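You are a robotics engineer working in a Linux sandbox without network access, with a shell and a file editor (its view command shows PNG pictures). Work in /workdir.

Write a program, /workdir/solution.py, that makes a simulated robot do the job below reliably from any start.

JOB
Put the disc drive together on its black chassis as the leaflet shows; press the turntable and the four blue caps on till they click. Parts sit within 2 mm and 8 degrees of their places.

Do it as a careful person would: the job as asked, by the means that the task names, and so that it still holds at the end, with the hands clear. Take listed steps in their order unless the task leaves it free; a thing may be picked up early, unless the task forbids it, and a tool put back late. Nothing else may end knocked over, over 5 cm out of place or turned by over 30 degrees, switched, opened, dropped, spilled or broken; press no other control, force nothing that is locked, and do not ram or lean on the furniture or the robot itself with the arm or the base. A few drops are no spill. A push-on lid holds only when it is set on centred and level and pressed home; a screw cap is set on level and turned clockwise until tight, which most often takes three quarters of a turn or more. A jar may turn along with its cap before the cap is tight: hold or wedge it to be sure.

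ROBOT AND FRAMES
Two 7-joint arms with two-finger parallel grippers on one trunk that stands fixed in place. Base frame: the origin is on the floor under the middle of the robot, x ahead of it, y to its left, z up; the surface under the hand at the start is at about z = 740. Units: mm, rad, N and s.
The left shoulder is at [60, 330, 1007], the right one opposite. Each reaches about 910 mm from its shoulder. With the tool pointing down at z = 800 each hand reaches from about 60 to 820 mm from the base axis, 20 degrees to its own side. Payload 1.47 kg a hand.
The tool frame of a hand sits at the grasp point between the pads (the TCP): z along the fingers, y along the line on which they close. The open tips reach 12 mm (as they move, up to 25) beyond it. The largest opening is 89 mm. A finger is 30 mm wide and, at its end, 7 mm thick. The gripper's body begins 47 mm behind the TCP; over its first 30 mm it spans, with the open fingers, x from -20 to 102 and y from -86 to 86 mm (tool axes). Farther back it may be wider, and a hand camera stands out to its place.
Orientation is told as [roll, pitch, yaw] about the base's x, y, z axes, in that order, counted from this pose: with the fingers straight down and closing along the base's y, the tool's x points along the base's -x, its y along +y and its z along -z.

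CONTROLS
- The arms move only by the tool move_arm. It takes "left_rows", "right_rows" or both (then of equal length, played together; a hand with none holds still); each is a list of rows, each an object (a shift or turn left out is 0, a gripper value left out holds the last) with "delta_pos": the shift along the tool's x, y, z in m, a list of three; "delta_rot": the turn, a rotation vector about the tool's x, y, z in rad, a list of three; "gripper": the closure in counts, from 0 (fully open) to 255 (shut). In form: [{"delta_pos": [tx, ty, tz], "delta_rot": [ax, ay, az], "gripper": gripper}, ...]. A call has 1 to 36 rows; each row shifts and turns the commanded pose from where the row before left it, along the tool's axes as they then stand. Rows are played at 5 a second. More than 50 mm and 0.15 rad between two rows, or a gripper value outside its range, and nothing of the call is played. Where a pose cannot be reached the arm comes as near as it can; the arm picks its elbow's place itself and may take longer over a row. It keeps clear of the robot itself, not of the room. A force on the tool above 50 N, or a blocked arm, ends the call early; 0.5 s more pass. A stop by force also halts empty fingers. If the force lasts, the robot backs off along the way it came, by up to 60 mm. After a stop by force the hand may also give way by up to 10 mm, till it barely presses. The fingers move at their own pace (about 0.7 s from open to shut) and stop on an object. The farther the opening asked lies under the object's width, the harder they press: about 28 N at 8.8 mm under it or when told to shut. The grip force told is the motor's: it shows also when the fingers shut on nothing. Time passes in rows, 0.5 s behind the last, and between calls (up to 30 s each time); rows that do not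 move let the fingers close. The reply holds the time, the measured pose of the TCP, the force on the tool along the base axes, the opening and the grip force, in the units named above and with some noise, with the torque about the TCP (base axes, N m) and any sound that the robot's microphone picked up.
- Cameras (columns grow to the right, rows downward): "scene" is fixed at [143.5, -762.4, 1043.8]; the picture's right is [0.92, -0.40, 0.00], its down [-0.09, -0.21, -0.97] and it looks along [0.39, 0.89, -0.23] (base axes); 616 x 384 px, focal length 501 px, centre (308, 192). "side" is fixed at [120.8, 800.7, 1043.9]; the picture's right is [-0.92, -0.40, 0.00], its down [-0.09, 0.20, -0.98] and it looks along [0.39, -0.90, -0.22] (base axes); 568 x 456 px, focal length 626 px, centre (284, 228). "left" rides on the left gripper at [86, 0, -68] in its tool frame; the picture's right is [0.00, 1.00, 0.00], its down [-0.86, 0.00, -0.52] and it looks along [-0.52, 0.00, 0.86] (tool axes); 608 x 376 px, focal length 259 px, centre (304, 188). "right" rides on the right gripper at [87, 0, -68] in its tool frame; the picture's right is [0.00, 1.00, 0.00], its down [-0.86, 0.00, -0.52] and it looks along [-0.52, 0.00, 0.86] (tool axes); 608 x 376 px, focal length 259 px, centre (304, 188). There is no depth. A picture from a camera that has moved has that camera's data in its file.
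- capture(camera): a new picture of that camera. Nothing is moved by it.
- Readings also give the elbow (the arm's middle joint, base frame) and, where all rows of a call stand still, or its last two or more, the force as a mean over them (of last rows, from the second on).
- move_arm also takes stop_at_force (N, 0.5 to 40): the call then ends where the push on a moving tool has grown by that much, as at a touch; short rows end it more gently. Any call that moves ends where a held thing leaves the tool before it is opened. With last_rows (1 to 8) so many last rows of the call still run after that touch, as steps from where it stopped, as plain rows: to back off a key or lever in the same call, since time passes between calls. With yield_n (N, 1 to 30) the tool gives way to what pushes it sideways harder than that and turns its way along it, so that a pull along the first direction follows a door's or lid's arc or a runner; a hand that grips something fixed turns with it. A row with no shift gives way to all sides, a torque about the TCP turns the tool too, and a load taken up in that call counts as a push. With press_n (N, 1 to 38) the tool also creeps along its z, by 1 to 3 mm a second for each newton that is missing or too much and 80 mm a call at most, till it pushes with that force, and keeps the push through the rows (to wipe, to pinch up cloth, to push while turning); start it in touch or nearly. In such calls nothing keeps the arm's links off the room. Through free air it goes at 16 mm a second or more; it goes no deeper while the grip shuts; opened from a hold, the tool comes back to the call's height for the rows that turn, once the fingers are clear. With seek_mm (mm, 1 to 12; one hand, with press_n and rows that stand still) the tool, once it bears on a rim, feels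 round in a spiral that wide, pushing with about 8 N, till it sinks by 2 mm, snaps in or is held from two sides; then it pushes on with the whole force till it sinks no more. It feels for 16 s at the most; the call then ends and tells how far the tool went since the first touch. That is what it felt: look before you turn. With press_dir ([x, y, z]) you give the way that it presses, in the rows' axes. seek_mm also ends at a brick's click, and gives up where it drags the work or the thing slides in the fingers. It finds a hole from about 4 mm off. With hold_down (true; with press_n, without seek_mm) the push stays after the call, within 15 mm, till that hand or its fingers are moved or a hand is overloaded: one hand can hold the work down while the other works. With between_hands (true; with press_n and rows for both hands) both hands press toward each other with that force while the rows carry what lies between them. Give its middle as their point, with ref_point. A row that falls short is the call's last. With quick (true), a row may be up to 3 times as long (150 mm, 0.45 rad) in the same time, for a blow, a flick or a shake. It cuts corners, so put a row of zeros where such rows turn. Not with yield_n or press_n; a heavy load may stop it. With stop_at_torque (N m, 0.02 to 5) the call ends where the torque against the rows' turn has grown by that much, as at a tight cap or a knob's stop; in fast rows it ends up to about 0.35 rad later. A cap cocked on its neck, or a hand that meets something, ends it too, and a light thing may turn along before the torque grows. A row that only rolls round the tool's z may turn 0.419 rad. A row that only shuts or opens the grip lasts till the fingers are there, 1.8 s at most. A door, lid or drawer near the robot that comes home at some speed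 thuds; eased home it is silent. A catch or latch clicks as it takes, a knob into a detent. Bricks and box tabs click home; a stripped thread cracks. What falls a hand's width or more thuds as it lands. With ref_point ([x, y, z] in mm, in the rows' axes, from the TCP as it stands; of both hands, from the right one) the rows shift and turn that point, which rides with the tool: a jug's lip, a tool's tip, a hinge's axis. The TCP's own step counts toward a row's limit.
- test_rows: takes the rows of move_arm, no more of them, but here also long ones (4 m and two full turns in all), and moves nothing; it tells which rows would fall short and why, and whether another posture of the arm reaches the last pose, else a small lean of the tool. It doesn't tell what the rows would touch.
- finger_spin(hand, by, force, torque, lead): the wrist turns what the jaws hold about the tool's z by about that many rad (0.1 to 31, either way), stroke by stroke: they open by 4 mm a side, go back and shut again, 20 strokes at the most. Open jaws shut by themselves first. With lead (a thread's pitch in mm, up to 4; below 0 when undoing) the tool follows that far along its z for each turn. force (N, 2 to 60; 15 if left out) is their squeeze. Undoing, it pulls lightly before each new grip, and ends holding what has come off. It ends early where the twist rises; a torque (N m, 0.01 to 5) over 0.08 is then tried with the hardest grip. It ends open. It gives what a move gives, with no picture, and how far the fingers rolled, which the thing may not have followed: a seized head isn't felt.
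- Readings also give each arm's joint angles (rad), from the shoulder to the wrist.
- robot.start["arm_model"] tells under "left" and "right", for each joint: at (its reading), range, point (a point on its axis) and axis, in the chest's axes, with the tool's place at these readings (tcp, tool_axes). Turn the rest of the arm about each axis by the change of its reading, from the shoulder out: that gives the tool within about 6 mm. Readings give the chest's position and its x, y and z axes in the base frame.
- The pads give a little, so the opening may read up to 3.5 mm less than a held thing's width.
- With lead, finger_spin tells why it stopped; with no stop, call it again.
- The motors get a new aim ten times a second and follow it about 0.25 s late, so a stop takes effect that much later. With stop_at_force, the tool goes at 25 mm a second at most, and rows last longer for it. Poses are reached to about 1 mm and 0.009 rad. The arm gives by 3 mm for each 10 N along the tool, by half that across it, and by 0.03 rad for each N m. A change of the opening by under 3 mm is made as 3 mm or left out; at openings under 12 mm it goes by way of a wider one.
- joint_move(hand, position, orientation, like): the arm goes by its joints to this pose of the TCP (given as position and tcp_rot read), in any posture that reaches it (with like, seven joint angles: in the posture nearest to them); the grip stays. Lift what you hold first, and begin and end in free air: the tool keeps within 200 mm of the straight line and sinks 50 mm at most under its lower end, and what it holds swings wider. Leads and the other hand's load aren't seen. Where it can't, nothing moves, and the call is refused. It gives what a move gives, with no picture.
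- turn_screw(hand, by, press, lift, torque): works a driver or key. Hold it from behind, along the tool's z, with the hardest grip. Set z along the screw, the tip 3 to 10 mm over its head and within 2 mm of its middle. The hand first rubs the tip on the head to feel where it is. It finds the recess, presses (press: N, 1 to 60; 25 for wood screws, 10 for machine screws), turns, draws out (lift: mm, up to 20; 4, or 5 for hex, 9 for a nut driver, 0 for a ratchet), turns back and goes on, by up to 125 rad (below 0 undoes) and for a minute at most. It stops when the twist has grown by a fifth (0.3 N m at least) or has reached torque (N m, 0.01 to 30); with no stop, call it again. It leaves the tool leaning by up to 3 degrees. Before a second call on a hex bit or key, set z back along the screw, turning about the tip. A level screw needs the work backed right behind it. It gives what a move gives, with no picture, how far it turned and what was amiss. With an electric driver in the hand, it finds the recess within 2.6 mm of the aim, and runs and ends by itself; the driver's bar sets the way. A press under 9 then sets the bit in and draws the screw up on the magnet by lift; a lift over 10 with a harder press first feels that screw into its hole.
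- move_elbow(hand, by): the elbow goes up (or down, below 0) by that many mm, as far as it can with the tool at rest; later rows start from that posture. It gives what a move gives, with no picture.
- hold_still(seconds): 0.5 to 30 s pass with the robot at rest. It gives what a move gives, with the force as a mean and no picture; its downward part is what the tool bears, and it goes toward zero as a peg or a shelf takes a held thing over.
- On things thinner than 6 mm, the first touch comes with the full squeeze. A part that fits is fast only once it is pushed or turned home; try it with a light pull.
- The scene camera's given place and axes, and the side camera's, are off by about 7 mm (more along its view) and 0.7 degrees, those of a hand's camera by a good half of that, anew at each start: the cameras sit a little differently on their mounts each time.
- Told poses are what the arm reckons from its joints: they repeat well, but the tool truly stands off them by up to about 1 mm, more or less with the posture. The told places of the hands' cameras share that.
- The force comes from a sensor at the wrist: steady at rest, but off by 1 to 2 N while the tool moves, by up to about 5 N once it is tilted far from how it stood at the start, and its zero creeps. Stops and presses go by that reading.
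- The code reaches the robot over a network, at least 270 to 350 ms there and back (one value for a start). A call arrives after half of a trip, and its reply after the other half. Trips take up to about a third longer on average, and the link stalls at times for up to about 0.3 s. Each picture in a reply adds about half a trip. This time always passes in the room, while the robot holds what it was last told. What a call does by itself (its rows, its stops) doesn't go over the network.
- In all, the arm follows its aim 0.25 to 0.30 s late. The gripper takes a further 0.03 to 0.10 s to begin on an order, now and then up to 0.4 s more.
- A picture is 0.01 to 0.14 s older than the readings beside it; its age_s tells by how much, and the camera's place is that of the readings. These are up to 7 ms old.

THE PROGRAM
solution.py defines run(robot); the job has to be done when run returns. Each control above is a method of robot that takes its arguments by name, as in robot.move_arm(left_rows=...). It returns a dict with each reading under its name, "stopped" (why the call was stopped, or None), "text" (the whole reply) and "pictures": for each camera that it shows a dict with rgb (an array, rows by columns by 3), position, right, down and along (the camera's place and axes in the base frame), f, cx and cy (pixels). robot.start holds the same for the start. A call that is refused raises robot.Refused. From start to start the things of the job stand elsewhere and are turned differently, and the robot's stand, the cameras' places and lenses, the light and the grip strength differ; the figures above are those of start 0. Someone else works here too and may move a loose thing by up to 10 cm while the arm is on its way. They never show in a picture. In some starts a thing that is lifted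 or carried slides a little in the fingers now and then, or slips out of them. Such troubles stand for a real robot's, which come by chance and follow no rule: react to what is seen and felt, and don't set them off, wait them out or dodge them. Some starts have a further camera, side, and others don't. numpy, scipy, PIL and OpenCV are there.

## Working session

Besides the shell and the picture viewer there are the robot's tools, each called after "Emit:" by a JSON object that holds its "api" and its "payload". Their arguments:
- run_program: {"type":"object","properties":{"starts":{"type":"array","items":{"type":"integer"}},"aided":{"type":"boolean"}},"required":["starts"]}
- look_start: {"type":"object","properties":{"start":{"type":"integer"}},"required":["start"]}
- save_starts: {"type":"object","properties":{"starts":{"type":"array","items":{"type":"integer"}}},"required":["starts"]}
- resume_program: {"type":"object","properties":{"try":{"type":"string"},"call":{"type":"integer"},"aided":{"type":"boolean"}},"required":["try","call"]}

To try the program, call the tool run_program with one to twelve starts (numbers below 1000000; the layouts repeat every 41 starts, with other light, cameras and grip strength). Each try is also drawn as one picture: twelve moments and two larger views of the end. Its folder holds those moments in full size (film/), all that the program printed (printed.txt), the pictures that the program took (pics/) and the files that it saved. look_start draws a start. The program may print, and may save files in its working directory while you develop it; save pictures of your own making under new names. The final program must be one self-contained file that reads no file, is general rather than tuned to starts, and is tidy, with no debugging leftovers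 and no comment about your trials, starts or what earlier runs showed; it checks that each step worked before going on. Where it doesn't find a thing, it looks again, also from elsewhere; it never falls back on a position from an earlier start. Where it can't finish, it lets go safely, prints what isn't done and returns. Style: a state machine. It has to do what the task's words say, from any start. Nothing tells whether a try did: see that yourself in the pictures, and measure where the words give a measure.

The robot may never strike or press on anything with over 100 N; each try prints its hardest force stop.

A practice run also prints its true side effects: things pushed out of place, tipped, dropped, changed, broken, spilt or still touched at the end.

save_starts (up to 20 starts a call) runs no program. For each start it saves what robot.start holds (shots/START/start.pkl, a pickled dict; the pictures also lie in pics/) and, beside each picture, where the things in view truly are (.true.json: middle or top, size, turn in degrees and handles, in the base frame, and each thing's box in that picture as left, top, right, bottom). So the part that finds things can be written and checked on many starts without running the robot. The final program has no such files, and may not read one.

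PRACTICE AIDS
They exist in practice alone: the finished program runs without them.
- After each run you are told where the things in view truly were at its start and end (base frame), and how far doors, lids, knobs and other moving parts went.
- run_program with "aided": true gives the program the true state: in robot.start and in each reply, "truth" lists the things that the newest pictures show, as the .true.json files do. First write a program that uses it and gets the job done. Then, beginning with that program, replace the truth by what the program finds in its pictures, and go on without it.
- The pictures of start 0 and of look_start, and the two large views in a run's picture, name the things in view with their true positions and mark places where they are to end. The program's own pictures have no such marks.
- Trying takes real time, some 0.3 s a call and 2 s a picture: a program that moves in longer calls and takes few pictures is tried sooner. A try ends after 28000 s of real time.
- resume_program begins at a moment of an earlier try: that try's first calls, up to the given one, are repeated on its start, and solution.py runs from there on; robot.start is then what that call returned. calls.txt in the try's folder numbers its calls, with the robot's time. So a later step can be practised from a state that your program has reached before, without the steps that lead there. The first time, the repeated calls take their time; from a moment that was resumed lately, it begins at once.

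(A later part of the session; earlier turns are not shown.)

```bash
cd /workdir; cat src/e_find* src/f_bench*
```

```text
# ---------------------------------------------------------------- maps, and finding things

MAP_CORNER, MAP_SIZE = np.array([100, -800, 0]), np.array([1100, 1600])


def disc(radius):
    return cv2.getStructuringElement(cv2.MORPH_ELLIPSE, (2 * radius + 1,) * 2)


class Relief:
    """A height map, a millimetre to a cell, with a tight and a roomy margin."""

    def __init__(self, heights, solids=()):
        self.heights = heights.astype(np.float32)
        for shape, frame in solids:
            hull, into = apply(frame, shape.hull), inverse(frame)
            (x0, y0), (x1, y1) = self.cells(hull.min(0) - 1), self.cells(hull.max(0) + 2)
            points = lattice(np.arange(x0, x1), np.arange(y0, y1), [TABLE]) + MAP_CORNER
            above = np.array([*hull.mean(0)[:2], 1e5])
            shares = np.minimum(shape.entries(apply(into, above), apply(into, points)).min(0), 1)
            tops = above[2] + shares.reshape(x1 - x0, y1 - y0) * (TABLE - above[2])
            self.heights[x0:x1, y0:y1] = np.maximum(self.heights[x0:x1, y0:y1], tops)
        self.tight, self.roomy = cv2.dilate(self.heights, disc(1)), cv2.dilate(self.heights, disc(4))

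    @staticmethod
    def cells(points):
        cells = np.clip(np.rint((points - MAP_CORNER)[..., :2]), 0, MAP_SIZE - 1).astype(int)
        return cells[..., 0], cells[..., 1]

    def headroom(self, frames, points):
        """For each frame, how far its lowest point stays above the tight and above the roomy map."""
        placed = points @ frames[..., :3, :3].swapaxes(-1, -2) + frames[..., None, :3, 3]
        cells = self.cells(placed)
        return [(placed[..., 2] - heights[cells]).min(-1) for heights in (self.tight, self.roomy)]


class Chart:
    """For each cell of a map: the share of the views that see each tint just above the given heights."""
    CELL = 2

    def __init__(self, views, heights=np.full(MAP_SIZE, TABLE + 4), blockers=()):
        heights = heights[::self.CELL, ::self.CELL]
        points = lattice(*map(range, heights.shape), [0]) * self.CELL + MAP_CORNER
        points[:, 2] = heights.ravel() + 5
        votes = np.zeros((8, len(points)), np.float32)
        for view in views:
            seen = np.flatnonzero(view.shows(points, blockers))
            votes[view.tints_at(points[seen]), seen] += 1
        self.points = points.reshape(*heights.shape, 3)
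        self.shares = (votes / np.maximum(votes.sum(0), 1)).reshape(8, *heights.shape)
        self.bare = self.shares[GREEN] + self.shares[WOOD]
        self.grey = self.shares[LIGHT] + self.shares[DARK]
        self.coloured = self.shares[[ORANGE, GOLD, BLUE, RED]].sum(0)

    def beyond(self, shape, frame):
        """How far each cell lies outside the shape's bounds, seen from above."""
        return (np.abs(apply(inverse(frame), self.points) - shape.middle) - (shape.high - shape.middle))[..., :2].max(-1)

    def best_rectangle(self, worth, size, yaws):
        """The mean worth in the rectangle that covers most of it, and that rectangle's frame."""
        found = []
        for yaw in yaws:
            outline = cv2.boxPoints(((0, 0), tuple(np.divide(size, self.CELL)), np.degrees(yaw)))
            half = int(np.abs(outline).max()) + 1
            patch = cv2.fillConvexPoly(np.zeros((2 * half + 1,) * 2, np.float32), np.int32(np.rint(outline + half)), 1)
            means = cv2.filter2D(np.float32(worth), -1, patch.T / patch.sum(), borderType=cv2.BORDER_CONSTANT)
            cell = np.unravel_index(means.argmax(), means.shape)
            found.append((means[cell], pose((*self.points[cell][:2], TABLE + 8), turn(Z * yaw))))
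        return max(found, key=lambda item: item[0])

    def bench(self):
        """Rough frames of the board and of the chassis on it, or None. Their y axes point away from the robot."""
        cover, board = self.best_rectangle(self.shares[GREEN] - self.shares[WOOD], BOARD.high[:2] * 2,
                                           np.radians(np.arange(-140, -39, 2)))
        worth = np.where(self.beyond(BOARD, board) < 0, self.grey - 0.2 * self.shares[LIGHT] + self.coloured - self.bare, -1)
        fill, chassis = self.best_rectangle(worth, CHASSIS.high[:2] * 2,
                                            bearing(board[:3, 0]) + np.radians(np.arange(-30, 31, 3)))
        return (board, chassis) if cover > 0.3 and fill > 0.2 else None

    def leaflet(self, board):
        """The frame of the leaflet, which leans back from where the table's wood turns to paper; or None."""
        paper = self.grey - self.bare
        worth = np.where(apply(inverse(board), self.points)[..., 1] > BOARD.high[1],
                         np.roll(paper, -4, 0) - np.roll(paper, 4, 0), 0)
        step, foot = self.best_rectangle(worth * (self.beyond(BOARD, board) < 170), (420, 8),
                                         bearing(board[:3, 0]) + np.radians(np.arange(-16, 17, 1)))
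        return foot @ pose((0, -4, -8), turn(X * LEAFLET_SLOPE)) if step > 1 else None

    def free_table(self, board):
        """The cells on and near the board where nothing but parts can be."""
        beyond = self.beyond(BOARD, board)
        patches, _ = ndimage.label(ndimage.binary_opening(self.bare > 0.6, iterations=2) | (beyond < 32))
        return (beyond < 140) & ndimage.binary_fill_holes(patches == patches.flat[beyond.argmin()])

    def ground(self, board):
        """Heights of the board, the leaflet and the table; what is unknown counts as ever higher farther off."""
        before = apply(inverse(board), self.points)[..., 1] < -BOARD.high[1]
        known = self.free_table(board) | (self.beyond(BOARD, board) < 70) | before & (self.beyond(BOARD, board) < 300)
        heights = TABLE + np.minimum(0.9 * self.CELL * ndimage.distance_transform_edt(~known), 150)
        leaflet = self.leaflet(board)
        stands = [leaflet] if leaflet is not None else [board @ pose((x, 165, -8), turn(X * LEAFLET_SLOPE)) for x in (-90, 90)]
        return Relief(np.kron(heights, np.ones((self.CELL,) * 2)), [(BOARD, board), *[(LEAFLET, frame) for frame in stands]])

    def blobs(self, covered):
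        """The place and the tints of each part-sized patch of covered cells."""
        covered = np.uint8(ndimage.binary_fill_holes(covered))
        while (depth := cv2.distanceTransform(covered, cv2.DIST_L2, 5) * self.CELL).max() > 3.5:
            cell = np.unravel_index(cv2.GaussianBlur(depth, (0, 0), 1.5).argmax(), depth.shape)
            spans = np.linalg.norm((self.points - self.points[cell])[..., :2], axis=2)
            yield self.points[cell], np.flatnonzero(self.shares[:, spans < depth.max()].mean(1) > 0.2)
            covered[spans < 1.45 * depth.max() + 4] = 0


@cache
def attitudes(kind, level):
    """The ways that a part may rest: on one of its ends, or else tipped."""
    rings = ((0, 1), (180, 1)) if level else ((18, 6), (36, 12), (62, 12), (90, 24), (140, 12))
    spins = np.arange(0, 2 * np.pi / kind.sides, np.pi / (12 if level else 6)) if kind.sides else [0]
    return [turn(Z * azimuth) @ turn(Y * np.radians(tilt)) @ turn(Z * (spin - azimuth * (tilt < 50)))
            for tilt, count in rings if tilt <= 90 or not kind.reversible
            for azimuth in np.arange(count) * 2 * np.pi / count for spin in (spins if level or tilt < 50 else spins[::3])]


def fit_score(kind, frame, views, blockers):
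    return edge_score(kind.shape, frame, views, blockers) * (1 + 0.5 * paint_score(kind, frame, views, blockers))


def resting(shape, foot, axes):
    """The frame with these axes that has the shape's middle over the foot and its lowest point level with it."""
    return pose(foot - np.r_[(axes @ shape.middle)[:2], (shape.hull @ axes[2]).min()], axes)


def end_for_end(kind, frame):
    return frame @ pose(Z * sum(kind.holds[0][2:4]), turn(Y * np.pi))


def right_way_round(kind, frame, views, blockers):
    """Of the frame and its reverse, the one that explains more edges: the two ends of some parts look much alike."""
    def gain(frame):
        evidence, count = edge_evidence(kind.shape, frame, views, blockers)
        return evidence - 0.25 * count + 4 * frame[2, 2]
    if kind.reversible:
        return frame if frame[2, 2] > 0 else end_for_end(kind, frame)
    give = 0.1 if abs(frame[2, 2]) < 0.999 else 0.002
    return max(frame, refine(kind.shape, end_for_end(kind, frame), views, (2, 2, 2, give, give, 0.1), blockers), key=gain)


def identify(kinds, foot, views, blockers, span, content=0.78):
    """The best fits (score, kind, frame) of these kinds of part on a foot within span of this one, the best first.
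    Tipped attitudes are tried unless a level one scores above content; a doubt goes in favour of standing upright."""
    best = dict.fromkeys(kinds, (-1, None))
    for level in (True, False):
        for kind in kinds:
            shape = kind.shape
            guesses = [slide(shape, resting(shape, foot, axes), views, span, blockers, depth=5) for axes in attitudes(kind, level)]
            for guess in sorted(guesses, key=lambda frame: -edge_score(shape, frame, views, blockers))[:4]:
                for give in (0.002, 0.15)[not level:]:
                    frame = refine(shape, guess, views, (2, 2, 2, give, give, 0.15), blockers, reaches=(2.5, 2.5, 1.8, 1.3, 1))
                    score = fit_score(kind, frame, views, blockers) + 0.05 * (tilt_of(frame) < 0.01)
                    best[kind] = max(best[kind], (score, frame), key=lambda fit: fit[0])
        if max(score for score, _ in best.values()) > content:
            break
    fits = []
    for kind, (score, frame) in best.items():
        frame = right_way_round(kind, frame, views, blockers)
        if not kind.sides:
            frame = pose(frame[:3, 3], turn(Z * bearing(frame[:3, 2])) @ turn(Y * tilt_of(frame)))
        fits.append((score, kind, frame))
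    return sorted(fits, key=lambda fit: -fit[0])


def fit_large(shape, guesses, views, blockers, span, tilt):
    """The edge score and frame of the best fit of the drive, deck or board near any of the guesses."""
    guesses = sorted((slide(shape, guess, views, span, blockers, depth=30 * tilt) for guess in guesses),
                     key=lambda frame: -edge_score(shape, frame, views, blockers))
    fits = [refine(shape, guess, views, (4, 4, 0.3 + 30 * tilt, tilt, tilt, 0.04), blockers, reaches=(5, 3.5, 2.5, 1.8, 1.3, 1))
            for guess in guesses[:3]]
    return max(((edge_score(shape, frame, views, blockers), frame) for frame in fits), key=lambda fit: fit[0])


def fit_deck(guesses, views, blockers, slopes=(0.1,)):
    tilts = [np.zeros(3), *[slope * heading(angle) for slope in slopes for angle in np.arange(6) * np.pi / 3]]
    return fit_large(DECK, [nudged(guess, np.r_[0, 0, 0, tilt]) for guess in guesses for tilt in tilts], views, blockers, 7, 0.1)
# ---------------------------------------------------------------- what is known of the bench

FOUND, LARGE_FOUND = 0.45, 0.33


@dataclass(eq=False)
class Thing:
    """A loose part: the kinds that it may be, the likeliest first, and its frame."""
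    kinds: list
    frame: np.ndarray

    @property
    def shape(self):
        return self.kinds[0].shape

    @property
    def middle(self):
        return apply(self.frame, self.shape.middle)


def levelled(frame):
    """The frame as it would lie flat on the board."""
    return pose((*frame[:2, 3], TABLE + 8), turn(Z * bearing(frame[:3, 0])))


def footing(point, height):
    """A point at this height; one that is about as low as the board is put midway between board and table."""
    return np.r_[point[:2], height if height > TABLE + 11 else TABLE + 4]


def sits(seat, offset):
    """Whether a part at this offset from its seat is in it, or waits there to be pressed home."""
    twist = wrap(bearing(offset[:3, 0]), 2 * np.pi / seat.kind.sides) if seat.kind.sides else 0
    return (np.linalg.norm(offset[:2, 3]) < 2 and -2.5 < offset[2, 3] < 2 + 3 * seat.clicks and abs(twist) < 0.11
            and tilt_of(offset) < (0.03 if seat.kind is DECKS else 0.11))


class Bench:
    """The board, the drive as far as it is built (each seat's part in the chassis's frame) and the loose things."""

    def __init__(self, chart):
        found = chart.bench()
        require(found, "the board and the chassis are not in sight")
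        self.board, self.chassis = found
        self.ground = chart.ground(self.board)
        self.built, self.things = {}, []

    def drive(self):
        return [(CHASSIS, self.chassis), *[(seat.kind.shape, self.chassis @ offset) for seat, offset in self.built.items()]]

    def solids(self, without=None):
        return self.drive() + [(thing.shape, thing.frame) for thing in self.things if thing is not without]

    def relief(self, without=None):
        return Relief(self.ground.heights, self.solids(without))

    def frame_of(self, seat):
        return dict(self.drive())[seat.base] @ pose(seat.place)

    def on_drive(self, point):
        return (np.abs(apply(inverse(self.chassis), point)[:2]) < CHASSIS.high[:2]).all()

    def follow_drive(self, views, blockers=(), guesses=()):
        whole = Shape(*[Placed(shape, inverse(self.chassis) @ frame) for shape, frame in self.drive()])
        guesses = [spun(levelled(guess), yaw) for guess in (self.chassis, *guesses) for yaw in (-0.05, -0.025, 0, 0.025, 0.05)]
        score, chassis = fit_large(whole, guesses, views, blockers, 8, 0.002)
        require(score > LARGE_FOUND, "the chassis is not where it was")
        self.chassis = chassis

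    def locate(self, seat, views, blockers):
        """The seat's frame as these views show it: first the whole drive is fitted, then the part that bears the seat."""
        self.follow_drive(views, blockers)
        blockers = [*blockers, *[solid for solid in self.drive() if solid[0] is not seat.base]]
        return refine(seat.base, dict(self.drive())[seat.base], views, (1, 1, 0.3, 0.003, 0.003, 0.02), blockers,
                      reaches=(2, 1.3, 1)) @ pose(seat.place)

    def take_stock(self, views):
        """Finds the board, the drive and all loose things anew."""
        chart = Chart(views)
        found = chart.bench()
        require(found, "the board and the chassis are not in sight")
        self.board = levelled(fit_large(BOARD, found[:1], views, (), 6, 0.002)[1])
        self.ground, self.things = chart.ground(self.board), []
        self.follow_drive(showing(views, found[1][:3, 3] + 30 * Z), guesses=found[1:])
        free = chart.free_table(self.board)
        if not any(seat.kind is DECKS for seat in self.built):
            self.find_deck(chart, views, free)
        solids, heights = self.solids(), self.relief().heights
        chart = Chart(views, heights, solids)
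        raised = cv2.dilate(np.uint8(heights > TABLE + 9), disc(5))[::chart.CELL, ::chart.CELL]
        floors = cv2.erode(heights, disc(3))
        for point, tints in chart.blobs(free & (chart.coloured + chart.grey * (raised == 0) > 0.5)):
            kinds = [kind for kind in SMALL_KINDS if set(kind.tints) & set(tints)]
            if kinds and not any(seat.kind in kinds and np.linalg.norm((self.frame_of(seat)[:3, 3] - point)[:2]) < 12
                                 for seat in self.built):
                foot = footing(point, floors[Relief.cells(point)])
                fits = identify(kinds, foot, showing(views, foot + 10 * Z), solids, 6, content=0.6)
                if fits[0][0] > FOUND - 0.1:
                    self.things.append(Thing([kind for _, kind, _ in fits], fits[0][2]))

    def find_deck(self, chart, views, free):
        worth = np.where(chart.beyond(CHASSIS, self.chassis) > 3, chart.grey, chart.shares[LIGHT]) * free - chart.bare
        _, flat = chart.best_rectangle(worth, DECK.high[:2] * 2, np.radians(np.arange(0, 180, 4)))
        fits = []
        for height in (3, 11, 19, 27):
            guesses = [shifted(spun(flat, spin), Z * height) for spin in (0, np.pi)]
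            fits.append(fit_deck(guesses, showing(views, flat[:3, 3]), (), (0.1,) if height < 10 else (0.12, 0.26)))
            if fits[-1][0] > 0.52:
                break
        score, frame = max(fits, key=lambda fit: fit[0])
        if score > LARGE_FOUND:
            self.things.append(Thing([DECKS], frame))

    def recognise(self, thing, views):
        """Settles from close views what the thing is and how it lies. False if it is not there."""
        blockers = self.solids(thing)
        if thing.kinds == [DECKS]:
            score, thing.frame = fit_deck([thing.frame], views, blockers)
            return score > LARGE_FOUND
        fits, foot = [], footing(thing.middle, apply(thing.frame, thing.shape.hull)[:, 2].min())
        for height in (0, 9, 18, 27) if self.on_drive(foot) else (0,):
            fits += identify(thing.kinds, foot + Z * height, views, blockers, 6)
            score, kind, frame = max(fits, key=lambda fit: fit[0])
            if score > FOUND + 0.15:
                break
        if score > FOUND:
            floor = self.ground.heights[Relief.cells(frame[:3, 3])]
            if tilt_of(frame) < 0.01 and abs(frame[2, 3] - floor) < 2.5:
                frame = refine(kind.shape, pose((*frame[:2, 3], floor), frame[:3, :3]), views,
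                               (2, 2, 0.03, 0.002, 0.002, 0.05), blockers)
            thing.kinds, thing.frame = [kind], frame
        return score > FOUND

    def confirm(self, seat, thing, target, views):
        """Whether the views bear out that the thing, which is thought to be at the target, sits level in its seat."""
        if np.linalg.norm((thing.frame - target)[:3, 3]) > 6 or seat.kind is DECKS:
            return False
        shape, blockers = seat.kind.shape, self.solids(thing)
        frame = slide(shape, shifted(target, 2 * seat.clicks * Z), views, 1.5, blockers, depth=2.7)
        frame = refine(shape, frame, views, (1, 1, 1, 0.002, 0.002, 0.05), blockers, reaches=(2, 1.3, 1))
        confirmed = sits(seat, inverse(target) @ frame) and fit_score(seat.kind, frame, views, blockers) > FOUND + 0.05
        if confirmed:
            thing.kinds, thing.frame = [seat.kind], frame
        return confirmed

    def search_drive(self, kind, views, near):
        """Looks all over the drive, beginning near a point, for a part whose colour does not show it up there."""
        floors, fits = cv2.erode(self.relief().heights, disc(3)), []
        tiles = apply(self.chassis, lattice(np.arange(-66, 67, 22), np.arange(-50, 51, 20), [0]))
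        for tile in sorted(tiles, key=lambda tile: np.linalg.norm(tile - near)):
            fits += identify([kind], np.r_[tile[:2], floors[Relief.cells(tile)] + 3], views, self.solids(), 11, content=0.6)
            if fits[-1][0] > 0.6:
                break
        score, _, frame = max(fits, key=lambda fit: fit[0])
        require(score > FOUND, f"no {kind.name} is in sight")
        self.things.append(Thing([kind], frame))

    def clearings(self, thing):
        """Frames on the board, or for the deck also on the table, with free room around; the handiest first."""
        shape, large = thing.shape, thing.kinds == [DECKS]
        reach = shape.high + (10 if large else 26)
        footprint = lattice(*[np.linspace(-size, size, int(size / 3)) for size in reach[:2]], [0])
        handy = np.array([self.board[0, 3] - 100, 0.3 * thing.middle[1], 0])
        places = sorted(apply(self.board, lattice(np.arange(-300, 301, 20), np.arange(-240, 101, 20), [0])),
                        key=lambda place: np.linalg.norm((place - handy)[:2]))
        relief = self.relief(thing)
        for yaw in np.arange(4 if large else 2 if thing.kinds[0].sides else 1) * np.pi / 2:
            taken = []
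            for place in places:
                frame = spun(pose(place, self.board[:3, :3]), yaw)
                heights = relief.roomy[relief.cells(apply(frame, footprint))]
                if (np.ptp(heights) < 1.5 and heights.max() < TABLE + 10 and (heights.min() > TABLE + 6 or large and place[0] > 440)
                        and all(np.linalg.norm(place - other) > 70 for other in taken) and len(taken) < 4):
                    taken.append(place)
                    yield pose((*place[:2], np.median(heights)), frame[:3, :3]), 0.15 * len(taken)
```

```bash
cd /workdir; cat src/g_arm* src/h_plan*
```

```text
# ---------------------------------------------------------------- the arms

WRIST_BACK, ARM_LENGTH = 247, 706
ROW_SHIFT, ROW_TURN, CALL_ROWS = 45, 0.14, 36


def swing_and_yaw(frame):
    swing = tipped_to(-frame[:3, 2])
    return turn_vector(swing), bearing(-swing.T @ frame[:3, 0])


class Arm:
    """One arm and its camera. It keeps track of the commanded pose, from which the rows are counted."""

    def __init__(self, robot, name):
        self.robot, self.name, self.side = robot, name, 1 if name == "left" else -1
        self.shoulder = np.add(robot.start["chest position"], (60, 330 * self.side, 0))
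        self.balance = board_colour(robot.start["pictures"][name])
        self.mount, self.calibrated = MOUNT, False
        self.shunned, self.emptied = [], False
        self.note(robot.start)
        self.aim = self.tool

    def note(self, reply):
        def reading(key):
            return np.array(reply[f"{self.name}_{key}"], float)
        self.tool = pose(reading("position"), Rotation.from_euler("xyz", reading("tcp_rot")).as_matrix() @ tool_axes(0))
        self.opening, self.force = float(reading("grip_width")), reading("wrist_force")
        self.joints, self.reply = reading("joint angles"), reply

    def view_of(self, picture):
        tool = pose(self.tool[:3, 3], camera_axes(picture) @ MOUNT[:3, :3].T)
        return View(picture, self.balance, tool, self.mount, self.opening)

    def look(self):
        view = self.view_of(self.robot.capture(camera=self.name)["pictures"][self.name])
        self.tool = view.tool
        return view

    def facing(self, frames):
        """The turn of the hand about its fingers: 0 with the camera turned away from the shoulder."""
        down, camera = frames[..., :3, 2], frames[..., :3, 0]
        level = camera - (down - Z) * camera[..., 2:] / np.minimum(down[..., 2:] - 1, -0.1)
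        return self.side * (bearing(level) - bearing(frames[..., :3, 3] - WRIST_BACK * down - self.shoulder))

    def roll_at(self, frames):
        """About where the last joint stands at these poses."""
        return wrap(self.joints[6] + self.facing(frames) - self.facing(self.tool))

    def reaches(self, frames, spare=0.0):
        outward = frames[..., :3, 3] - WRIST_BACK * frames[..., :3, 2] - self.shoulder
        span = np.linalg.norm(outward, axis=-1)
        backward = -(unit(outward) * frames[..., :3, 2]).sum(-1)
        return (span < ARM_LENGTH - spare) & (span > 200) & (backward < 0.35) & (np.abs(self.roll_at(frames)) < 2.7)

    def way(self, goals, row_shift=ROW_SHIFT):
        """Poses a row apart, from the commanded one through the goals; the wrist turns within its range."""
        frames = []
        for last, goal in zip([self.aim, *goals], goals):
            (swing, yaw), (new_swing, new_yaw) = swing_and_yaw(last), swing_and_yaw(goal)
            shift, spin = goal[:3, 3] - last[:3, 3], wrap(new_yaw - yaw)
            if abs(spin) > 0.2:
                roll = self.side * (self.roll_at(goal) - self.roll_at(last))
                spin = roll + wrap(spin - roll)
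            count = int(max(np.linalg.norm(shift) / row_shift,
                            (np.linalg.norm(new_swing - swing) + abs(spin)) / ROW_TURN)) + 1
            frames += [pose(last[:3, 3] + share * shift,
                            turn(swing + share * (new_swing - swing)) @ tool_axes(yaw + share * spin))
                       for share in np.arange(1, count + 1) / count]
        return frames

    def rows(self, frames, opening=None):
        grip = {} if opening is None else {"gripper": int(np.clip(round((WIDEST - opening) / 0.349), 0, 255))}
        steps = [inverse(before) @ after for before, after in zip([self.aim, *frames], frames)]
        return [{"delta_pos": (step[:3, 3] / 1000).tolist(), "delta_rot": turn_vector(step[:3, :3]).tolist(), **grip}
                for step in steps]

    def can_follow(self, goals):
        frames = self.way(goals)
        reply = self.robot.test_rows(**{f"{self.name}_rows": self.rows(frames[::-(len(frames) // CALL_ROWS + 1)][::-1])})
        return "every row is in reach" in reply

    def play(self, frames, opening=None, **options):
        """Plays one call's rows. False if it was stopped; the robot then counts on from where it stands."""
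        self.note(self.robot.move_arm(**{f"{self.name}_rows": self.rows(frames, opening)}, **options))
        self.aim = self.tool if self.reply["stopped"] else frames[-1]
        self.emptied |= "left the tool" in (self.reply["stopped"] or "")
        return not self.reply["stopped"]

    def move(self, *goals, opening=None, rest=2, row_shift=ROW_SHIFT, **options):
        """Goes through the goals and rests for some rows. False if the move was stopped or fell short."""
        frames = self.way(goals, row_shift)
        frames += [(frames or [self.aim])[-1]] * rest
        for first in range(0, len(frames), CALL_ROWS):
            if not self.play(frames[first:first + CALL_ROWS], opening, **options):
                return False
            miss = difference(self.tool, self.aim)
            if np.linalg.norm(miss[:3]) > 6 or np.linalg.norm(miss[3:]) > 0.05:
                self.aim = self.tool
                return False
        if goals and rest and not options:
            self.aim = nudged(self.aim, 0.45 * miss)
        return True

    def grip(self, opening):
        self.emptied = False
        return self.move(opening=opening, rest=4)

    def rise(self, height, **options):
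        return self.move(shifted(self.aim, Z * height), **options)

    def raise_elbow(self):
        self.note(self.robot.move_elbow(hand=self.name, by=300))
        self.aim = self.tool

    def press(self, limit=46):
        """Bears down step by step, correcting the soft arm's drift, till there is a click; then backs off."""
        hover, start, rest_force = self.aim, self.tool, self.force[2]
        for _ in range(16):
            load, drift = abs(self.force[2] - rest_force), (self.tool - start)[:3, 3] * (1, 1, 0)
            if load > limit - 1:
                break
            step = shifted(self.aim, -0.9 * drift - Z * np.clip(0.4 * (limit - load), 1, 3.5))
            if not self.play(self.way([step], 1.5) + [step]) or self.clicked():
                break
        clicked = self.clicked()
        self.move(hover, row_shift=6)
        return clicked or self.clicked()

    def clicked(self):
        return any(sound in self.reply["text"].partition("heard")[2] for sound in ("snap", "click"))

    def calibrate(self, views, chassis):
        """Finds the camera's place on the tool from the open fingers and the chassis, and returns the chassis."""
        guess, finger_views = chassis, [view for view in views if view.opening > WIDEST - 1]
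        shifts = lattice(*[np.arange(-12, 12.1, 1.0)] * 3)
        support = sum(Outline(view, OPEN_FINGERS, view.tool, own=True).support(-shifts @ view.tool[:3, :3].T)
                      for view in finger_views[:3])
        self.mount = shifted(self.mount, shifts[support.argmax()])
        for view in views:
            view.mount = self.mount
        chassis = max((slide(CHASSIS, nudged(guess, np.r_[0, 0, 0, 0, 0, yaw]), views, 21)
                       for yaw in np.radians(np.arange(-8, 9, 2))), key=lambda frame: edge_score(CHASSIS, frame, views))
        level = pose((*chassis[:2, 3], TABLE + 8), chassis[:3, :3])
        spread = np.array([5, 5, 4, 0.003, 0.003, 0.05, 5, 5, 6, 0.012, 0.012, 0.012])
        for reach in (6, 4, 3, 2, 1.5, 1.2, 1, 1):
            outlines = [(Outline(view, CHASSIS, chassis), 1) for view in views]
            outlines += [(Outline(view, OPEN_FINGERS, view.tool, own=True), 0) for view in finger_views]
            slopes = np.vstack([np.c_[outline.slopes(chassis[:3, 3]) * in_room,
                                      -outline.slopes(outline.view.eye) @ np.kron(np.eye(2), outline.view.tool[:3, :3])]
                                for outline, in_room in outlines])
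            gaps, weights = joined([outline.gaps(reach) for outline, _ in outlines])
            step = robust_step(slopes, gaps, weights, reach,
                               np.r_[difference(level, chassis), difference(MOUNT, self.mount)], spread)
            chassis, self.mount = nudged(chassis, step[:6]), nudged(self.mount, step[6:])
            for view in views:
                view.mount = self.mount
        self.calibrated = edge_score(CHASSIS, chassis, views) > LARGE_FOUND + 0.1
        require(self.calibrated, f"the {self.name} camera does not find the chassis")
        return chassis

# ---------------------------------------------------------------- grasps and routes

LEANS = np.radians([0, 10, -10, 18, -20, 28, -30, 40, -40, -50, -62, -74, -82, -90, 90, 75, -105, 120, -120, 140, -140, 160, 180])


@dataclass
class Grasp:
    """A way to hold a part: the tool's pose in the part's frame, which may be spun by any of spins."""
    cost: float
    width: float
    tool: np.ndarray
    spins: np.ndarray
    points: np.ndarray


@cache
def grasps_for(kind):
    """All holds that give the pads enough to grip and keep the gripper off the part, the best first."""
    count, found = kind.sides or 24, []
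    spins = np.array([spun(np.eye(4), angle) for angle in np.arange(count) * 2 * np.pi / count])
    for rank, (yaw, width, low, high, length) in enumerate(kind.holds):
        tip, points = tip_reach(width), gripper_points(width)
        anchor = np.array([*kind.handle, (low + high) / 2])
        face = lattice(np.arange(-length / 2, length / 2 + 1, 2), [0], np.arange(low, high, 0.5) - anchor[2])
        for lean, offset, depth, flip in lattice(LEANS, (0, 4, -4, 7, -7, 10, -10, 12, -12), np.arange(-3, 13, 1.5),
                                                 (0, np.pi)[:1 + (kind.sides == 1)]):
            pad = np.array([offset, 0, tip - depth])
            x, _, z = (face @ tool_axes(0, lean) + pad).T
            touched = (np.abs(x) < 14) & (z < tip - 1)
            axes = tool_axes(yaw + flip, lean)
            tool = pose(anchor - axes @ pad, axes)
            span = np.ptp(face[touched, 2]) if touched.any() else 0
            if span >= 3 and not kind.shape.hides(-1e5 * axes[:, 2], apply(tool, points) - Z).any():
                cost = (0.4 * rank + 2 * min(abs(lean), 1) + 0.04 * abs(offset) + 0.25 * max(0, 9 - span)
                        + 0.4 * max(0, 4.5 - tip + z[touched].min()) + 0.01 * abs(depth))
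                found.append(Grasp(cost, width, tool, spins, points))
    return sorted(found, key=lambda grasp: grasp.cost)


def pose_costs(arm, tools, points, relief):
    """What speaks against standing at each of these tool poses; inf where the arm can't."""
    raised = tools.copy()
    raised[:, 2, 3] += 45
    costs = np.full(len(tools), np.inf)
    able = arm.reaches(tools, 4) & arm.reaches(raised, 2) & (tools[:, 2, 2] < -0.3) & (np.abs(tools[:, 2, 1]) < 0.5)
    if able.any():
        tools = tools[able]
        tight, roomy = relief.headroom(tools, points)
        costs[able] = (np.where(tight > 1.2, 0, np.inf) + 0.6 * (roomy < 2) + 4 * np.abs(tools[:, 2, 1])
                       + 1 + tools[:, 2, 2] + 0.3 * ~arm.reaches(tools, 25) + 0.4 * (np.abs(arm.roll_at(tools)) > 2.3))
        for shunned in arm.shunned:
            near = np.linalg.norm(tools[:, :3, 3] - shunned[:3, 3], axis=1) < 40
            costs[able] += 0.8 * near * ((tools[:, :3, :3] * shunned[:3, :3]).sum((1, 2)) > 2.75)
    return costs


def placings(arm, grasp, goals, relief):
    """The tool poses that hold the part at the goals, which are (frame, cost), in each of its spins; and their costs."""
    tools = np.concatenate([frame @ grasp.spins @ grasp.tool for frame, _ in goals])
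    return tools, np.repeat([cost for _, cost in goals], len(grasp.spins)) + pose_costs(arm, tools, grasp.points, relief)


def best_placing(arm, grasp, goals, relief):
    """The handiest of these tool poses for the arm as it stands, or None."""
    tools, costs = placings(arm, grasp, goals, relief)
    costs += 0.06 * np.abs(arm.roll_at(tools) - arm.joints[6])
    return tools[costs.argmin()] if np.isfinite(costs.min()) else None


@dataclass
class Plan:
    """With this arm, grasp the part, whose frame is taken to be start."""
    cost: float
    arm: Arm
    grasp: Grasp
    start: np.ndarray


def plan_transfer(arms, kind, start, goals, relief):
    """The cheapest plan to take the part from start to one of the goals, or None. The first arm is preferred."""
    best, limit, starts = None, np.inf, [start]
    if kind.reversible and tilt_of(start) > 1:
        starts.append(end_for_end(kind, start))
    for grasp, (rank, arm) in itertools.product(grasps_for(kind), enumerate(arms)):
        if grasp.cost >= limit or not goals:
            break
        picks, costs = placings(arm, grasp, [(frame, grasp.cost + 0.5 * rank) for frame in starts], relief)
        rolls = arm.roll_at(picks)
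        costs += 0.04 * np.abs(rolls - arm.joints[6])
        if costs.min() < limit:
            tools, further = placings(arm, grasp, goals, relief)
            costs += (further + 0.06 * np.abs(rolls[:, None] - arm.roll_at(tools))).min(1)
            if costs.min() < limit:
                limit = costs.min()
                best = Plan(limit, arm, grasp, picks[costs.argmin()] @ inverse(grasp.tool))
    return best


def tipped_goals(shape, goals, degrees):
    """The goals with the part tipped every way by these angles, and its lowest point at the goal's level."""
    return [(resting(shape, frame[:3, 3], turn(Z * azimuth) @ turn(Y * angle)), cost + 2 * angle)
            for frame, cost in goals for angle in np.radians(degrees) for azimuth in np.arange(12) * np.pi / 6]


def pressing_grasps(shape):
    """Ways to set the shut fingertips, flat or with one edge, on the middle of the part's top."""
    spins = grasps_for(CAPS)[0].spins
    for lean in np.radians([0, -8, -16, -24, -32, -40, 8]):
        axes, touch = tool_axes(0, lean), np.array([13 * np.sign(lean), 0, tip_reach(0)])
        yield Grasp(3 * abs(lean), 0, pose(Z * shape.high[2] - axes @ touch, axes), spins, gripper_points(0))


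def viewpoints(arm, target, spots, distance, relief, wish=None):
    """Tool poses, all turned alike, that show the target at these spots (right, down) of the picture; or []."""
    roll, lean = wish or (arm.joints[6], 0.0)
    yaws, leans, distances = lattice(swing_and_yaw(arm.aim)[1] + np.arange(24) * np.pi / 12,
                                     (0, 0.3, -0.3, -0.6, -0.85), distance * np.array([1, 1.25, 1.55, 1.9])).T
    axes = np.array([tool_axes(*angles) for angles in zip(yaws, leans)])
    sights = unit(np.c_[spots, np.ones(len(spots))]) @ arm.mount[:3, :3].T
    tools = np.tile(np.eye(4), (len(axes), len(spots), 1, 1))
    tools[..., :3, :3] = axes[:, None]
    tools[..., :3, 3] = target - (arm.mount[:3, 3] + distances[:, None, None] * sights) @ axes.swapaxes(1, 2)
    able = (arm.reaches(tools, 6) & (relief.headroom(tools, gripper_points(arm.opening))[1] > 14)).all(1)
    costs = 2 * np.abs(leans - lean) + 0.25 * np.abs(arm.roll_at(tools[:, 0]) - roll) + 3 * distances / distance
    return list(tools[np.where(able, costs, np.inf).argmin()]) if able.any() else []


def routes(arm, goal, points, relief, hub):
    """Ways to the goal on which these points of the tool stay clear: the lowest first, then round by the hub."""
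    for detour in (False, True):
        for level in (0, *max(min(arm.aim[2, 3], goal[2, 3]), 760) + np.array([15, 30, 50, 80, 120])):
            up, over = (pose((*frame[:2, 3], max(frame[2, 3], level)), frame[:3, :3]) for frame in (arm.aim, goal))
            turning = [pose((*hub[:2], max(up[2, 3], over[2, 3])), frame[:3, :3]) for frame in (up, over)] * detour
            frames = np.array(arm.way([up, *turning, over], 8)[len(arm.way([up], 8)) - 1:])
            if relief.headroom(frames, points)[1].min() > 5:
                yield [up, *turning, over, goal]
```

```bash
cd /workdir; cat src/i_job*
```

```text
# ---------------------------------------------------------------- the job

AROUND = ((-0.55, -0.1), (0, -0.5), (0.55, -0.1))
SURVEY = ((0, 85), (160, 85), (320, 85), (320, -85), (160, -85), (0, -85))
OFFSETS = ((0, 0), (-1.1, 0), (1.1, 0), (0, 1.1), (0, -1.1), (-2.2, 0), (2.2, 0))
MOST_MISHAPS, MOST_TRIES = 40, 14


class Job:
    """The state machine. Each state returns the next one, or raises a Mishap, which leads to recover."""

    def __init__(self, robot):
        self.robot, self.arms = robot, [Arm(robot, "left"), Arm(robot, "right")]
        self.arm = self.bench = self.seat = self.thing = self.plan = self.held = self.grip_edges = None
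        self.goals, self.to_seat = [], False
        self.mishaps = self.surveys = self.tries = self.slides = 0
        self.to_inspect = [seat for seat in SEATS if seat.kind in (FEED_MOTORS, SLEDS, SMALL_GEARS, LARGE_GEARS)]

    def run(self):
        state = self.set_up
        while state and self.mishaps < MOST_MISHAPS and self.tries <= MOST_TRIES:
            try:
                state = state()
            except (Mishap, self.robot.Refused) as mishap:
                print(f"Trying again: {mishap}.")
                self.mishaps += 1
                state = self.recover
        self.finish()

    # ------------------------------------------------------------ getting about

    def load(self):
        """Points on the held part, lowered by as much as it may slide in the fingers."""
        if self.held is None:
            return np.zeros((0, 3))
        points = apply(self.held, self.thing.shape.hull)
        return points + np.outer(0.22 * np.abs(points[:, 0]), Z)

    def travel(self, goal, opening=None):
        arm, relief = self.arm, self.bench.relief(None if self.held is None else self.thing)
        points = np.vstack([gripper_points(arm.opening), gripper_points(arm.opening if opening is None else opening), self.load()])
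        for cramped in (abs(arm.joints[2]) > 0.6, True):
            if cramped:
                arm.raise_elbow()
            for way in itertools.islice(routes(arm, goal, points, relief, self.bench.board[:3, 3] - 110 * X), 4):
                if arm.can_follow(way):
                    require(arm.move(*way, opening=opening), arm.reply["stopped"] or "the arm fell short")
                    return
        arm.shunned.append(goal)
        raise Mishap("the arm has no free way")

    def park(self):
        self.travel(pose((400, 470 * self.arm.side, 1010), tool_axes(self.arm.side * 1.9)))

    def use(self, arm):
        """Makes this the working arm, once the other one is out of its way."""
        if arm is not self.arm:
            self.arm = self.arms[arm is self.arms[0]]
            self.park()
            self.arm = arm

    def look_at(self, target, spots, distance, wish=None):
        tools = viewpoints(self.arm, target, spots, distance, self.bench.relief(), wish)
        if tools and np.linalg.norm((tools[-1] - self.arm.aim)[:3, 3]) < np.linalg.norm((tools[0] - self.arm.aim)[:3, 3]):
            tools.reverse()
        views = []
        for tool in tools:
            self.travel(tool, max(self.arm.opening, 60))
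            views.append(self.arm.look())
        return views

    def look_around(self, target, distance):
        for arm in sorted(self.arms, key=lambda arm: np.linalg.norm(target - arm.shoulder) - 130 * (arm is self.arm)):
            self.use(arm)
            if views := self.look_at(target, AROUND, distance):
                return views
        raise Mishap("no camera can get a close look")

    # ------------------------------------------------------------ holding

    def holding(self):
        return self.held is not None and not self.arm.emptied and self.arm.opening > max(self.plan.grasp.width - 5, 1.5)

    def in_hand(self, view):
        """The held part's frame in the tool's; the pads leave it little play but along and about their faces."""
        held, across = self.held.copy(), view.tool[:3, 1]
        held[1, 3] -= apply(held, (*self.thing.kinds[0].handle, 6))[1]
        along = unit(np.cross(across, Z))
        found = refine(self.thing.shape, view.tool @ held, [view], (1, 0.1, 0.2, 0.005, 0.02, 0.01),
                       axes=np.array([along, across, np.cross(along, across)]).T)
        return inverse(view.tool) @ found

    def carry(self, frame, height):
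        """Brings the held part over this frame, higher by as much as it may slide."""
        clear = height + 7 + 0.22 * np.abs(self.load()[:, 0]).max()
        self.travel(shifted(frame, Z * clear) @ inverse(self.held))
        require(self.holding(), "the part slipped out")

    def let_go(self, frame=None):
        self.thing.frame = self.arm.tool @ self.held if frame is None else frame
        self.held = None
        self.arm.grip(self.plan.grasp.width + RELEASE)
        self.arm.rise(30, row_shift=10)

    def put_down_here(self):
        self.arm.rise(TABLE - self.arm.tool[2, 3], row_shift=4, stop_at_force=5)
        self.let_go()

    # ------------------------------------------------------------ states: finding

    def set_up(self):
        """Finds the board and the chassis roughly. A second look is taken with the hands turned."""
        for arm in self.arms * bool(self.mishaps):
            arm.move(spun(arm.aim, 0.6 * arm.side * (-1) ** (self.mishaps // 3)), opening=WIDEST)
        scene = self.robot.capture(camera="scene")["pictures"]["scene"]
        views = [View(scene, board_colour(scene), pose(scene["position"], camera_axes(scene)))]
        self.bench = Bench(Chart(views + [arm.look() for arm in self.arms]))
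        return self.calibrate

    def calibrate(self):
        for arm in [arm for arm in self.arms if not arm.calibrated]:
            self.use(arm)
            middle = self.bench.chassis[:3, 3] + 10 * Z
            views = self.look_at(middle, ((-0.3, -0.1), (0.3, -0.25)), 200, (-1.9, 0))
            views += self.look_at(middle, ((0, -0.1),), 200, (-0.6, -0.3))
            require(len(views) > 1, "the chassis is out of reach")
            self.bench.chassis = arm.calibrate(views, self.bench.chassis)
        return self.survey

    def survey(self):
        """Looks over the whole board, from other viewpoints each time."""
        views, variant = [], self.surveys % 3
        self.surveys += 1
        for arm in sorted(self.arms, key=lambda arm: arm is not self.arm):
            self.use(arm)
            for x, y in SURVEY[::-arm.side]:
                target = apply(self.bench.board, np.array([-x * arm.side, y, 0]) * (1, 1.12, 0.9)[variant])
                views += self.look_at(target, ((0, -0.2),), (240, 255, 225)[variant], (-1.9 + 0.4 * variant, -0.3))
        self.bench.take_stock(views)
        return self.choose

    def choose(self):
        self.seat = next((seat for seat in SEATS if seat not in self.bench.built), None)
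        if self.seat is None:
            return self.inspect
        found = [thing for thing in self.bench.things if self.seat.kind in thing.kinds]
        if not found:
            return self.search
        found.sort(key=lambda thing: np.linalg.norm(thing.middle - self.arm.shoulder) + 1000 * (thing.kinds[0] is not self.seat.kind)
                   - 1000 * self.bench.on_drive(thing.middle))
        self.thing = found[self.tries // 5 % len(found)]
        return self.examine

    def search(self):
        """Looks for a part that has fallen on the drive."""
        require(self.seat.kind is not DECKS and self.thing, f"no {self.seat.kind.name} is in sight")
        views = self.look_around(self.bench.chassis[:3, 3] + 20 * Z, 190)
        self.bench.follow_drive(views)
        self.bench.search_drive(self.seat.kind, views, self.thing.middle)
        return self.choose

    def examine(self):
        """Takes a close look at the thing: is it the right part, how does it lie, and does it sit in its seat?"""
        bench, seat, thing = self.bench, self.seat, self.thing
        views = self.look_around(thing.middle, 200 if seat.kind is DECKS else 145)
        target = bench.frame_of(seat)
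        if bench.on_drive(thing.middle):
            target = bench.locate(seat, views, [(thing.shape, thing.frame)])
        if not bench.confirm(seat, thing, target, views):
            require(bench.recognise(thing, views), f"the {seat.kind.name} is not where it was")
        if thing.kinds != [seat.kind]:
            return self.choose
        if sits(seat, inverse(target) @ thing.frame):
            return self.press if seat.clicks else self.accept
        for other in bench.things:
            if other is not thing and np.linalg.norm(other.middle - thing.middle) < 65:
                bench.recognise(other, views)
        return self.decide

    # ------------------------------------------------------------ states: building

    def seat_goals(self):
        """The part in its seat or, where the fingers have no room for that, well inside the seat's mouth."""
        return [(shifted(self.bench.frame_of(self.seat), Z * height), 0.15 * height)
                for height in (0, 3, 6) if height == 0 or height <= self.seat.mouth - 4]

    def resting_goals(self):
        """Lists of places to set the part down, the best first: upright, tipped so that it rocks upright, lying."""
        clearings = list(self.bench.clearings(self.thing))
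        if self.seat.kind is DECKS:
            return [clearings]
        return [clearings, *[tipped_goals(self.thing.shape, clearings, degrees) for degrees in ((12, 20, 28), (90,))]]

    def decide(self):
        """Plans to take the part straight to its seat or else, to right it or change hands, to a free place."""
        kind, start, relief = self.seat.kind, self.thing.frame, self.bench.relief(self.thing)
        arms = sorted(self.arms, key=lambda arm: arm is not self.arm)
        self.tries += 1
        self.goals, self.to_seat = self.seat_goals(), True
        if (kind is DECKS or tilt_of(start) < 0.06) and (plan := plan_transfer(arms, kind, start, self.goals, relief)):
            self.plan = plan
            return self.pick
        for goals in self.resting_goals():
            if kind.sides:
                goals = [goal for goal in goals
                         if tilt_of(goal[0]) > 0.1 or plan_transfer(arms, kind, goal[0], self.seat_goals(), relief)]
            if plan := plan_transfer(arms, kind, start, goals, relief):
                self.plan, self.goals, self.to_seat = plan, goals, False
                return self.pick
        raise Mishap(f"the {kind.name} can't be gripped as it lies")

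    def pick(self):
        arm, grasp, thing, kind = self.plan.arm, self.plan.grasp, self.thing, self.seat.kind
        self.use(arm)
        self.travel(shifted(self.plan.start @ grasp.tool, 26 * Z), grasp.width + 8)
        view, blockers = arm.look(), self.bench.solids(thing)
        frame = refine(kind.shape, slide(kind.shape, self.plan.start, [view], 3, blockers), [view],
                       (2, 2, 0.3, 0.01, 0.01, 0.02), blockers)
        require(fit_score(kind, frame, [view], blockers) > 0.3, f"the {kind.name} is not where it was")
        thing.frame, tool = frame, frame @ grasp.tool
        arm.move(shifted(tool, 16 * Z), rest=0)
        arm.move(tool, stop_at_force=6)
        if np.linalg.norm((arm.tool - tool)[:3, 3]) < 2.5:
            arm.grip(grasp.width - 9)
            self.held = inverse(arm.tool) @ frame
        if not self.holding() or arm.opening > grasp.width + 3:
            self.held = None
            arm.shunned.append(tool)
            raise Mishap(f"the fingers missed the {kind.name}")
        view = arm.look()
        self.held = self.in_hand(view)
        self.grip_edges = Outline(view, kind.shape, view.tool @ self.held)
        require(arm.rise(30, row_shift=6, rest=0) and self.holding(), f"the {kind.name} did not come up")
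        return self.insert if self.to_seat else self.set_down

    def insert(self):
        """Lowers the part into its seat by touch; where it meets the rim it is tried again a little to the side."""
        arm, bench, seat, shape = self.arm, self.bench, self.seat, self.thing.shape
        tool = best_placing(arm, self.plan.grasp, self.goals, bench.relief(self.thing))
        require(tool is not None, "the seat is out of reach")
        spin = inverse(bench.frame_of(seat)) @ tool @ inverse(self.plan.grasp.tool)
        lift, spin[:3, 3] = spin[2, 3], 0
        self.carry(bench.frame_of(seat) @ spin, seat.mouth)
        for along, across in OFFSETS:
            view = arm.look()
            if self.grip_edges.likeness(view) < 0.55 and self.slides < 3:
                self.slides += 1
                raise Mishap(f"the {seat.kind.name} slid in the fingers")
            self.held = self.in_hand(view)
            frame = bench.locate(seat, [view], [(shape, view.tool @ self.held)]) @ spin
            goal = shifted(frame @ inverse(self.held), along * np.cross(Z, view.tool[:3, 1]) + across * view.tool[:3, 1])
            for height in (5, 2):
                require(arm.move(shifted(goal, Z * (seat.mouth + height))), "the part met something over its seat")
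            arm.move(shifted(goal, Z * (lift if lift > 1 else -3)), row_shift=1.5, stop_at_force=5)
            require(self.holding(), "the part slipped out")
            if (arm.tool - goal)[2, 3] < max(seat.mouth - 3, lift + 1):
                self.let_go(frame)
                return self.examine
            arm.move(shifted(goal, Z * (seat.mouth + 8)))
        arm.shunned.append(tool)
        raise Mishap(f"the {seat.kind.name} does not go in")

    def set_down(self):
        arm = self.arm
        tool = best_placing(arm, self.plan.grasp, self.goals, self.bench.relief(self.thing))
        require(tool is not None, "the free place is out of reach")
        frame = tool @ inverse(self.plan.grasp.tool)
        self.carry(frame, 5)
        arm.move(shifted(frame, -3 * Z) @ inverse(self.held), row_shift=1.5, stop_at_force=4)
        self.let_go(pose(frame[:3, 3], tipped_to(frame[:3, 2]).T @ frame[:3, :3]) if tilt_of(frame) < 0.6 else frame)
        return self.examine

    def press(self):
        """Presses the part home with the shut fingertips."""
        frame, relief = pose((*self.thing.frame[:2, 3], self.bench.frame_of(self.seat)[2, 3])), self.bench.relief(self.thing)
        self.tries += 2
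        ways = []
        for arm, grasp in itertools.product(self.arms, pressing_grasps(self.thing.shape)):
            tools, costs = placings(arm, grasp, [(frame, grasp.cost + 0.5 * (arm is not self.arm))], relief)
            costs += 0.06 * np.abs(arm.roll_at(tools) - arm.joints[6]) + 0.5 * ~arm.reaches(pose(-25 * Z) @ tools)
            ways.append((costs.min(), arm, tools[costs.argmin()]))
        cost, arm, tool = min(ways, key=lambda way: way[0])
        require(np.isfinite(cost), f"the {self.seat.kind.name} is out of reach")
        self.use(arm)
        self.travel(shifted(tool, 14 * Z), 0)
        arm.move(shifted(tool, 4 * Z))
        clicked = arm.press()
        arm.rise(20)
        if clicked:
            return self.accept
        arm.shunned.append(tool)
        return self.examine

    def accept(self):
        offset = inverse(self.bench.chassis) @ self.thing.frame
        nominal = inverse(self.bench.chassis) @ self.bench.frame_of(self.seat)
        self.bench.built[self.seat] = pose((*offset[:2, 3], nominal[2, 3]), turn(Z * bearing(offset[:3, 0])))
        self.bench.things.remove(self.thing)
        self.tries = self.slides = 0
        for arm in self.arms:
            arm.shunned.clear()
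        return self.choose

    def inspect(self):
        """Looks once more at each part that only lies in its seat, since later steps may have shaken it."""
        if not self.to_inspect:
            return None
        self.seat = self.to_inspect.pop()
        self.thing = Thing([self.seat.kind], self.bench.chassis @ self.bench.built.pop(self.seat))
        self.bench.things.append(self.thing)
        return self.examine

    # ------------------------------------------------------------ states: when things go wrong, and the end

    def recover(self):
        """Sets down what is still held, to grip it anew; with an empty hand, gets clear and looks everything over."""
        if not all(arm.calibrated for arm in self.arms):
            return self.set_up
        arm = self.arm
        arm.move()
        if self.holding():
            arm.rise(15)
            relief, again = self.bench.relief(self.thing), self.goals is not None and not self.to_seat
            clearings, *others = self.resting_goals()
            for goals in [clearings + [(self.thing.frame, 1.0)], *others][again:]:
                if goals and best_placing(arm, self.plan.grasp, goals, relief) is not None:
                    self.goals, self.to_seat = goals, False
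                    return self.set_down
            self.put_down_here()
        elif self.held is not None:
            self.thing.frame = arm.tool @ self.held
            self.held = None
        arm.grip(arm.opening + 12)
        arm.rise(40, row_shift=15)
        return self.survey

    def finish(self):
        with suppress(Mishap, self.robot.Refused):
            if self.holding():
                self.put_down_here()
            if self.arm:
                self.park()
        missing = [seat.kind.name for seat in SEATS if not self.bench or seat not in self.bench.built]
        print(f"Not done: {', '.join(missing)}." if missing else "The drive is assembled.")


def run(robot):
    Job(robot).run()
```

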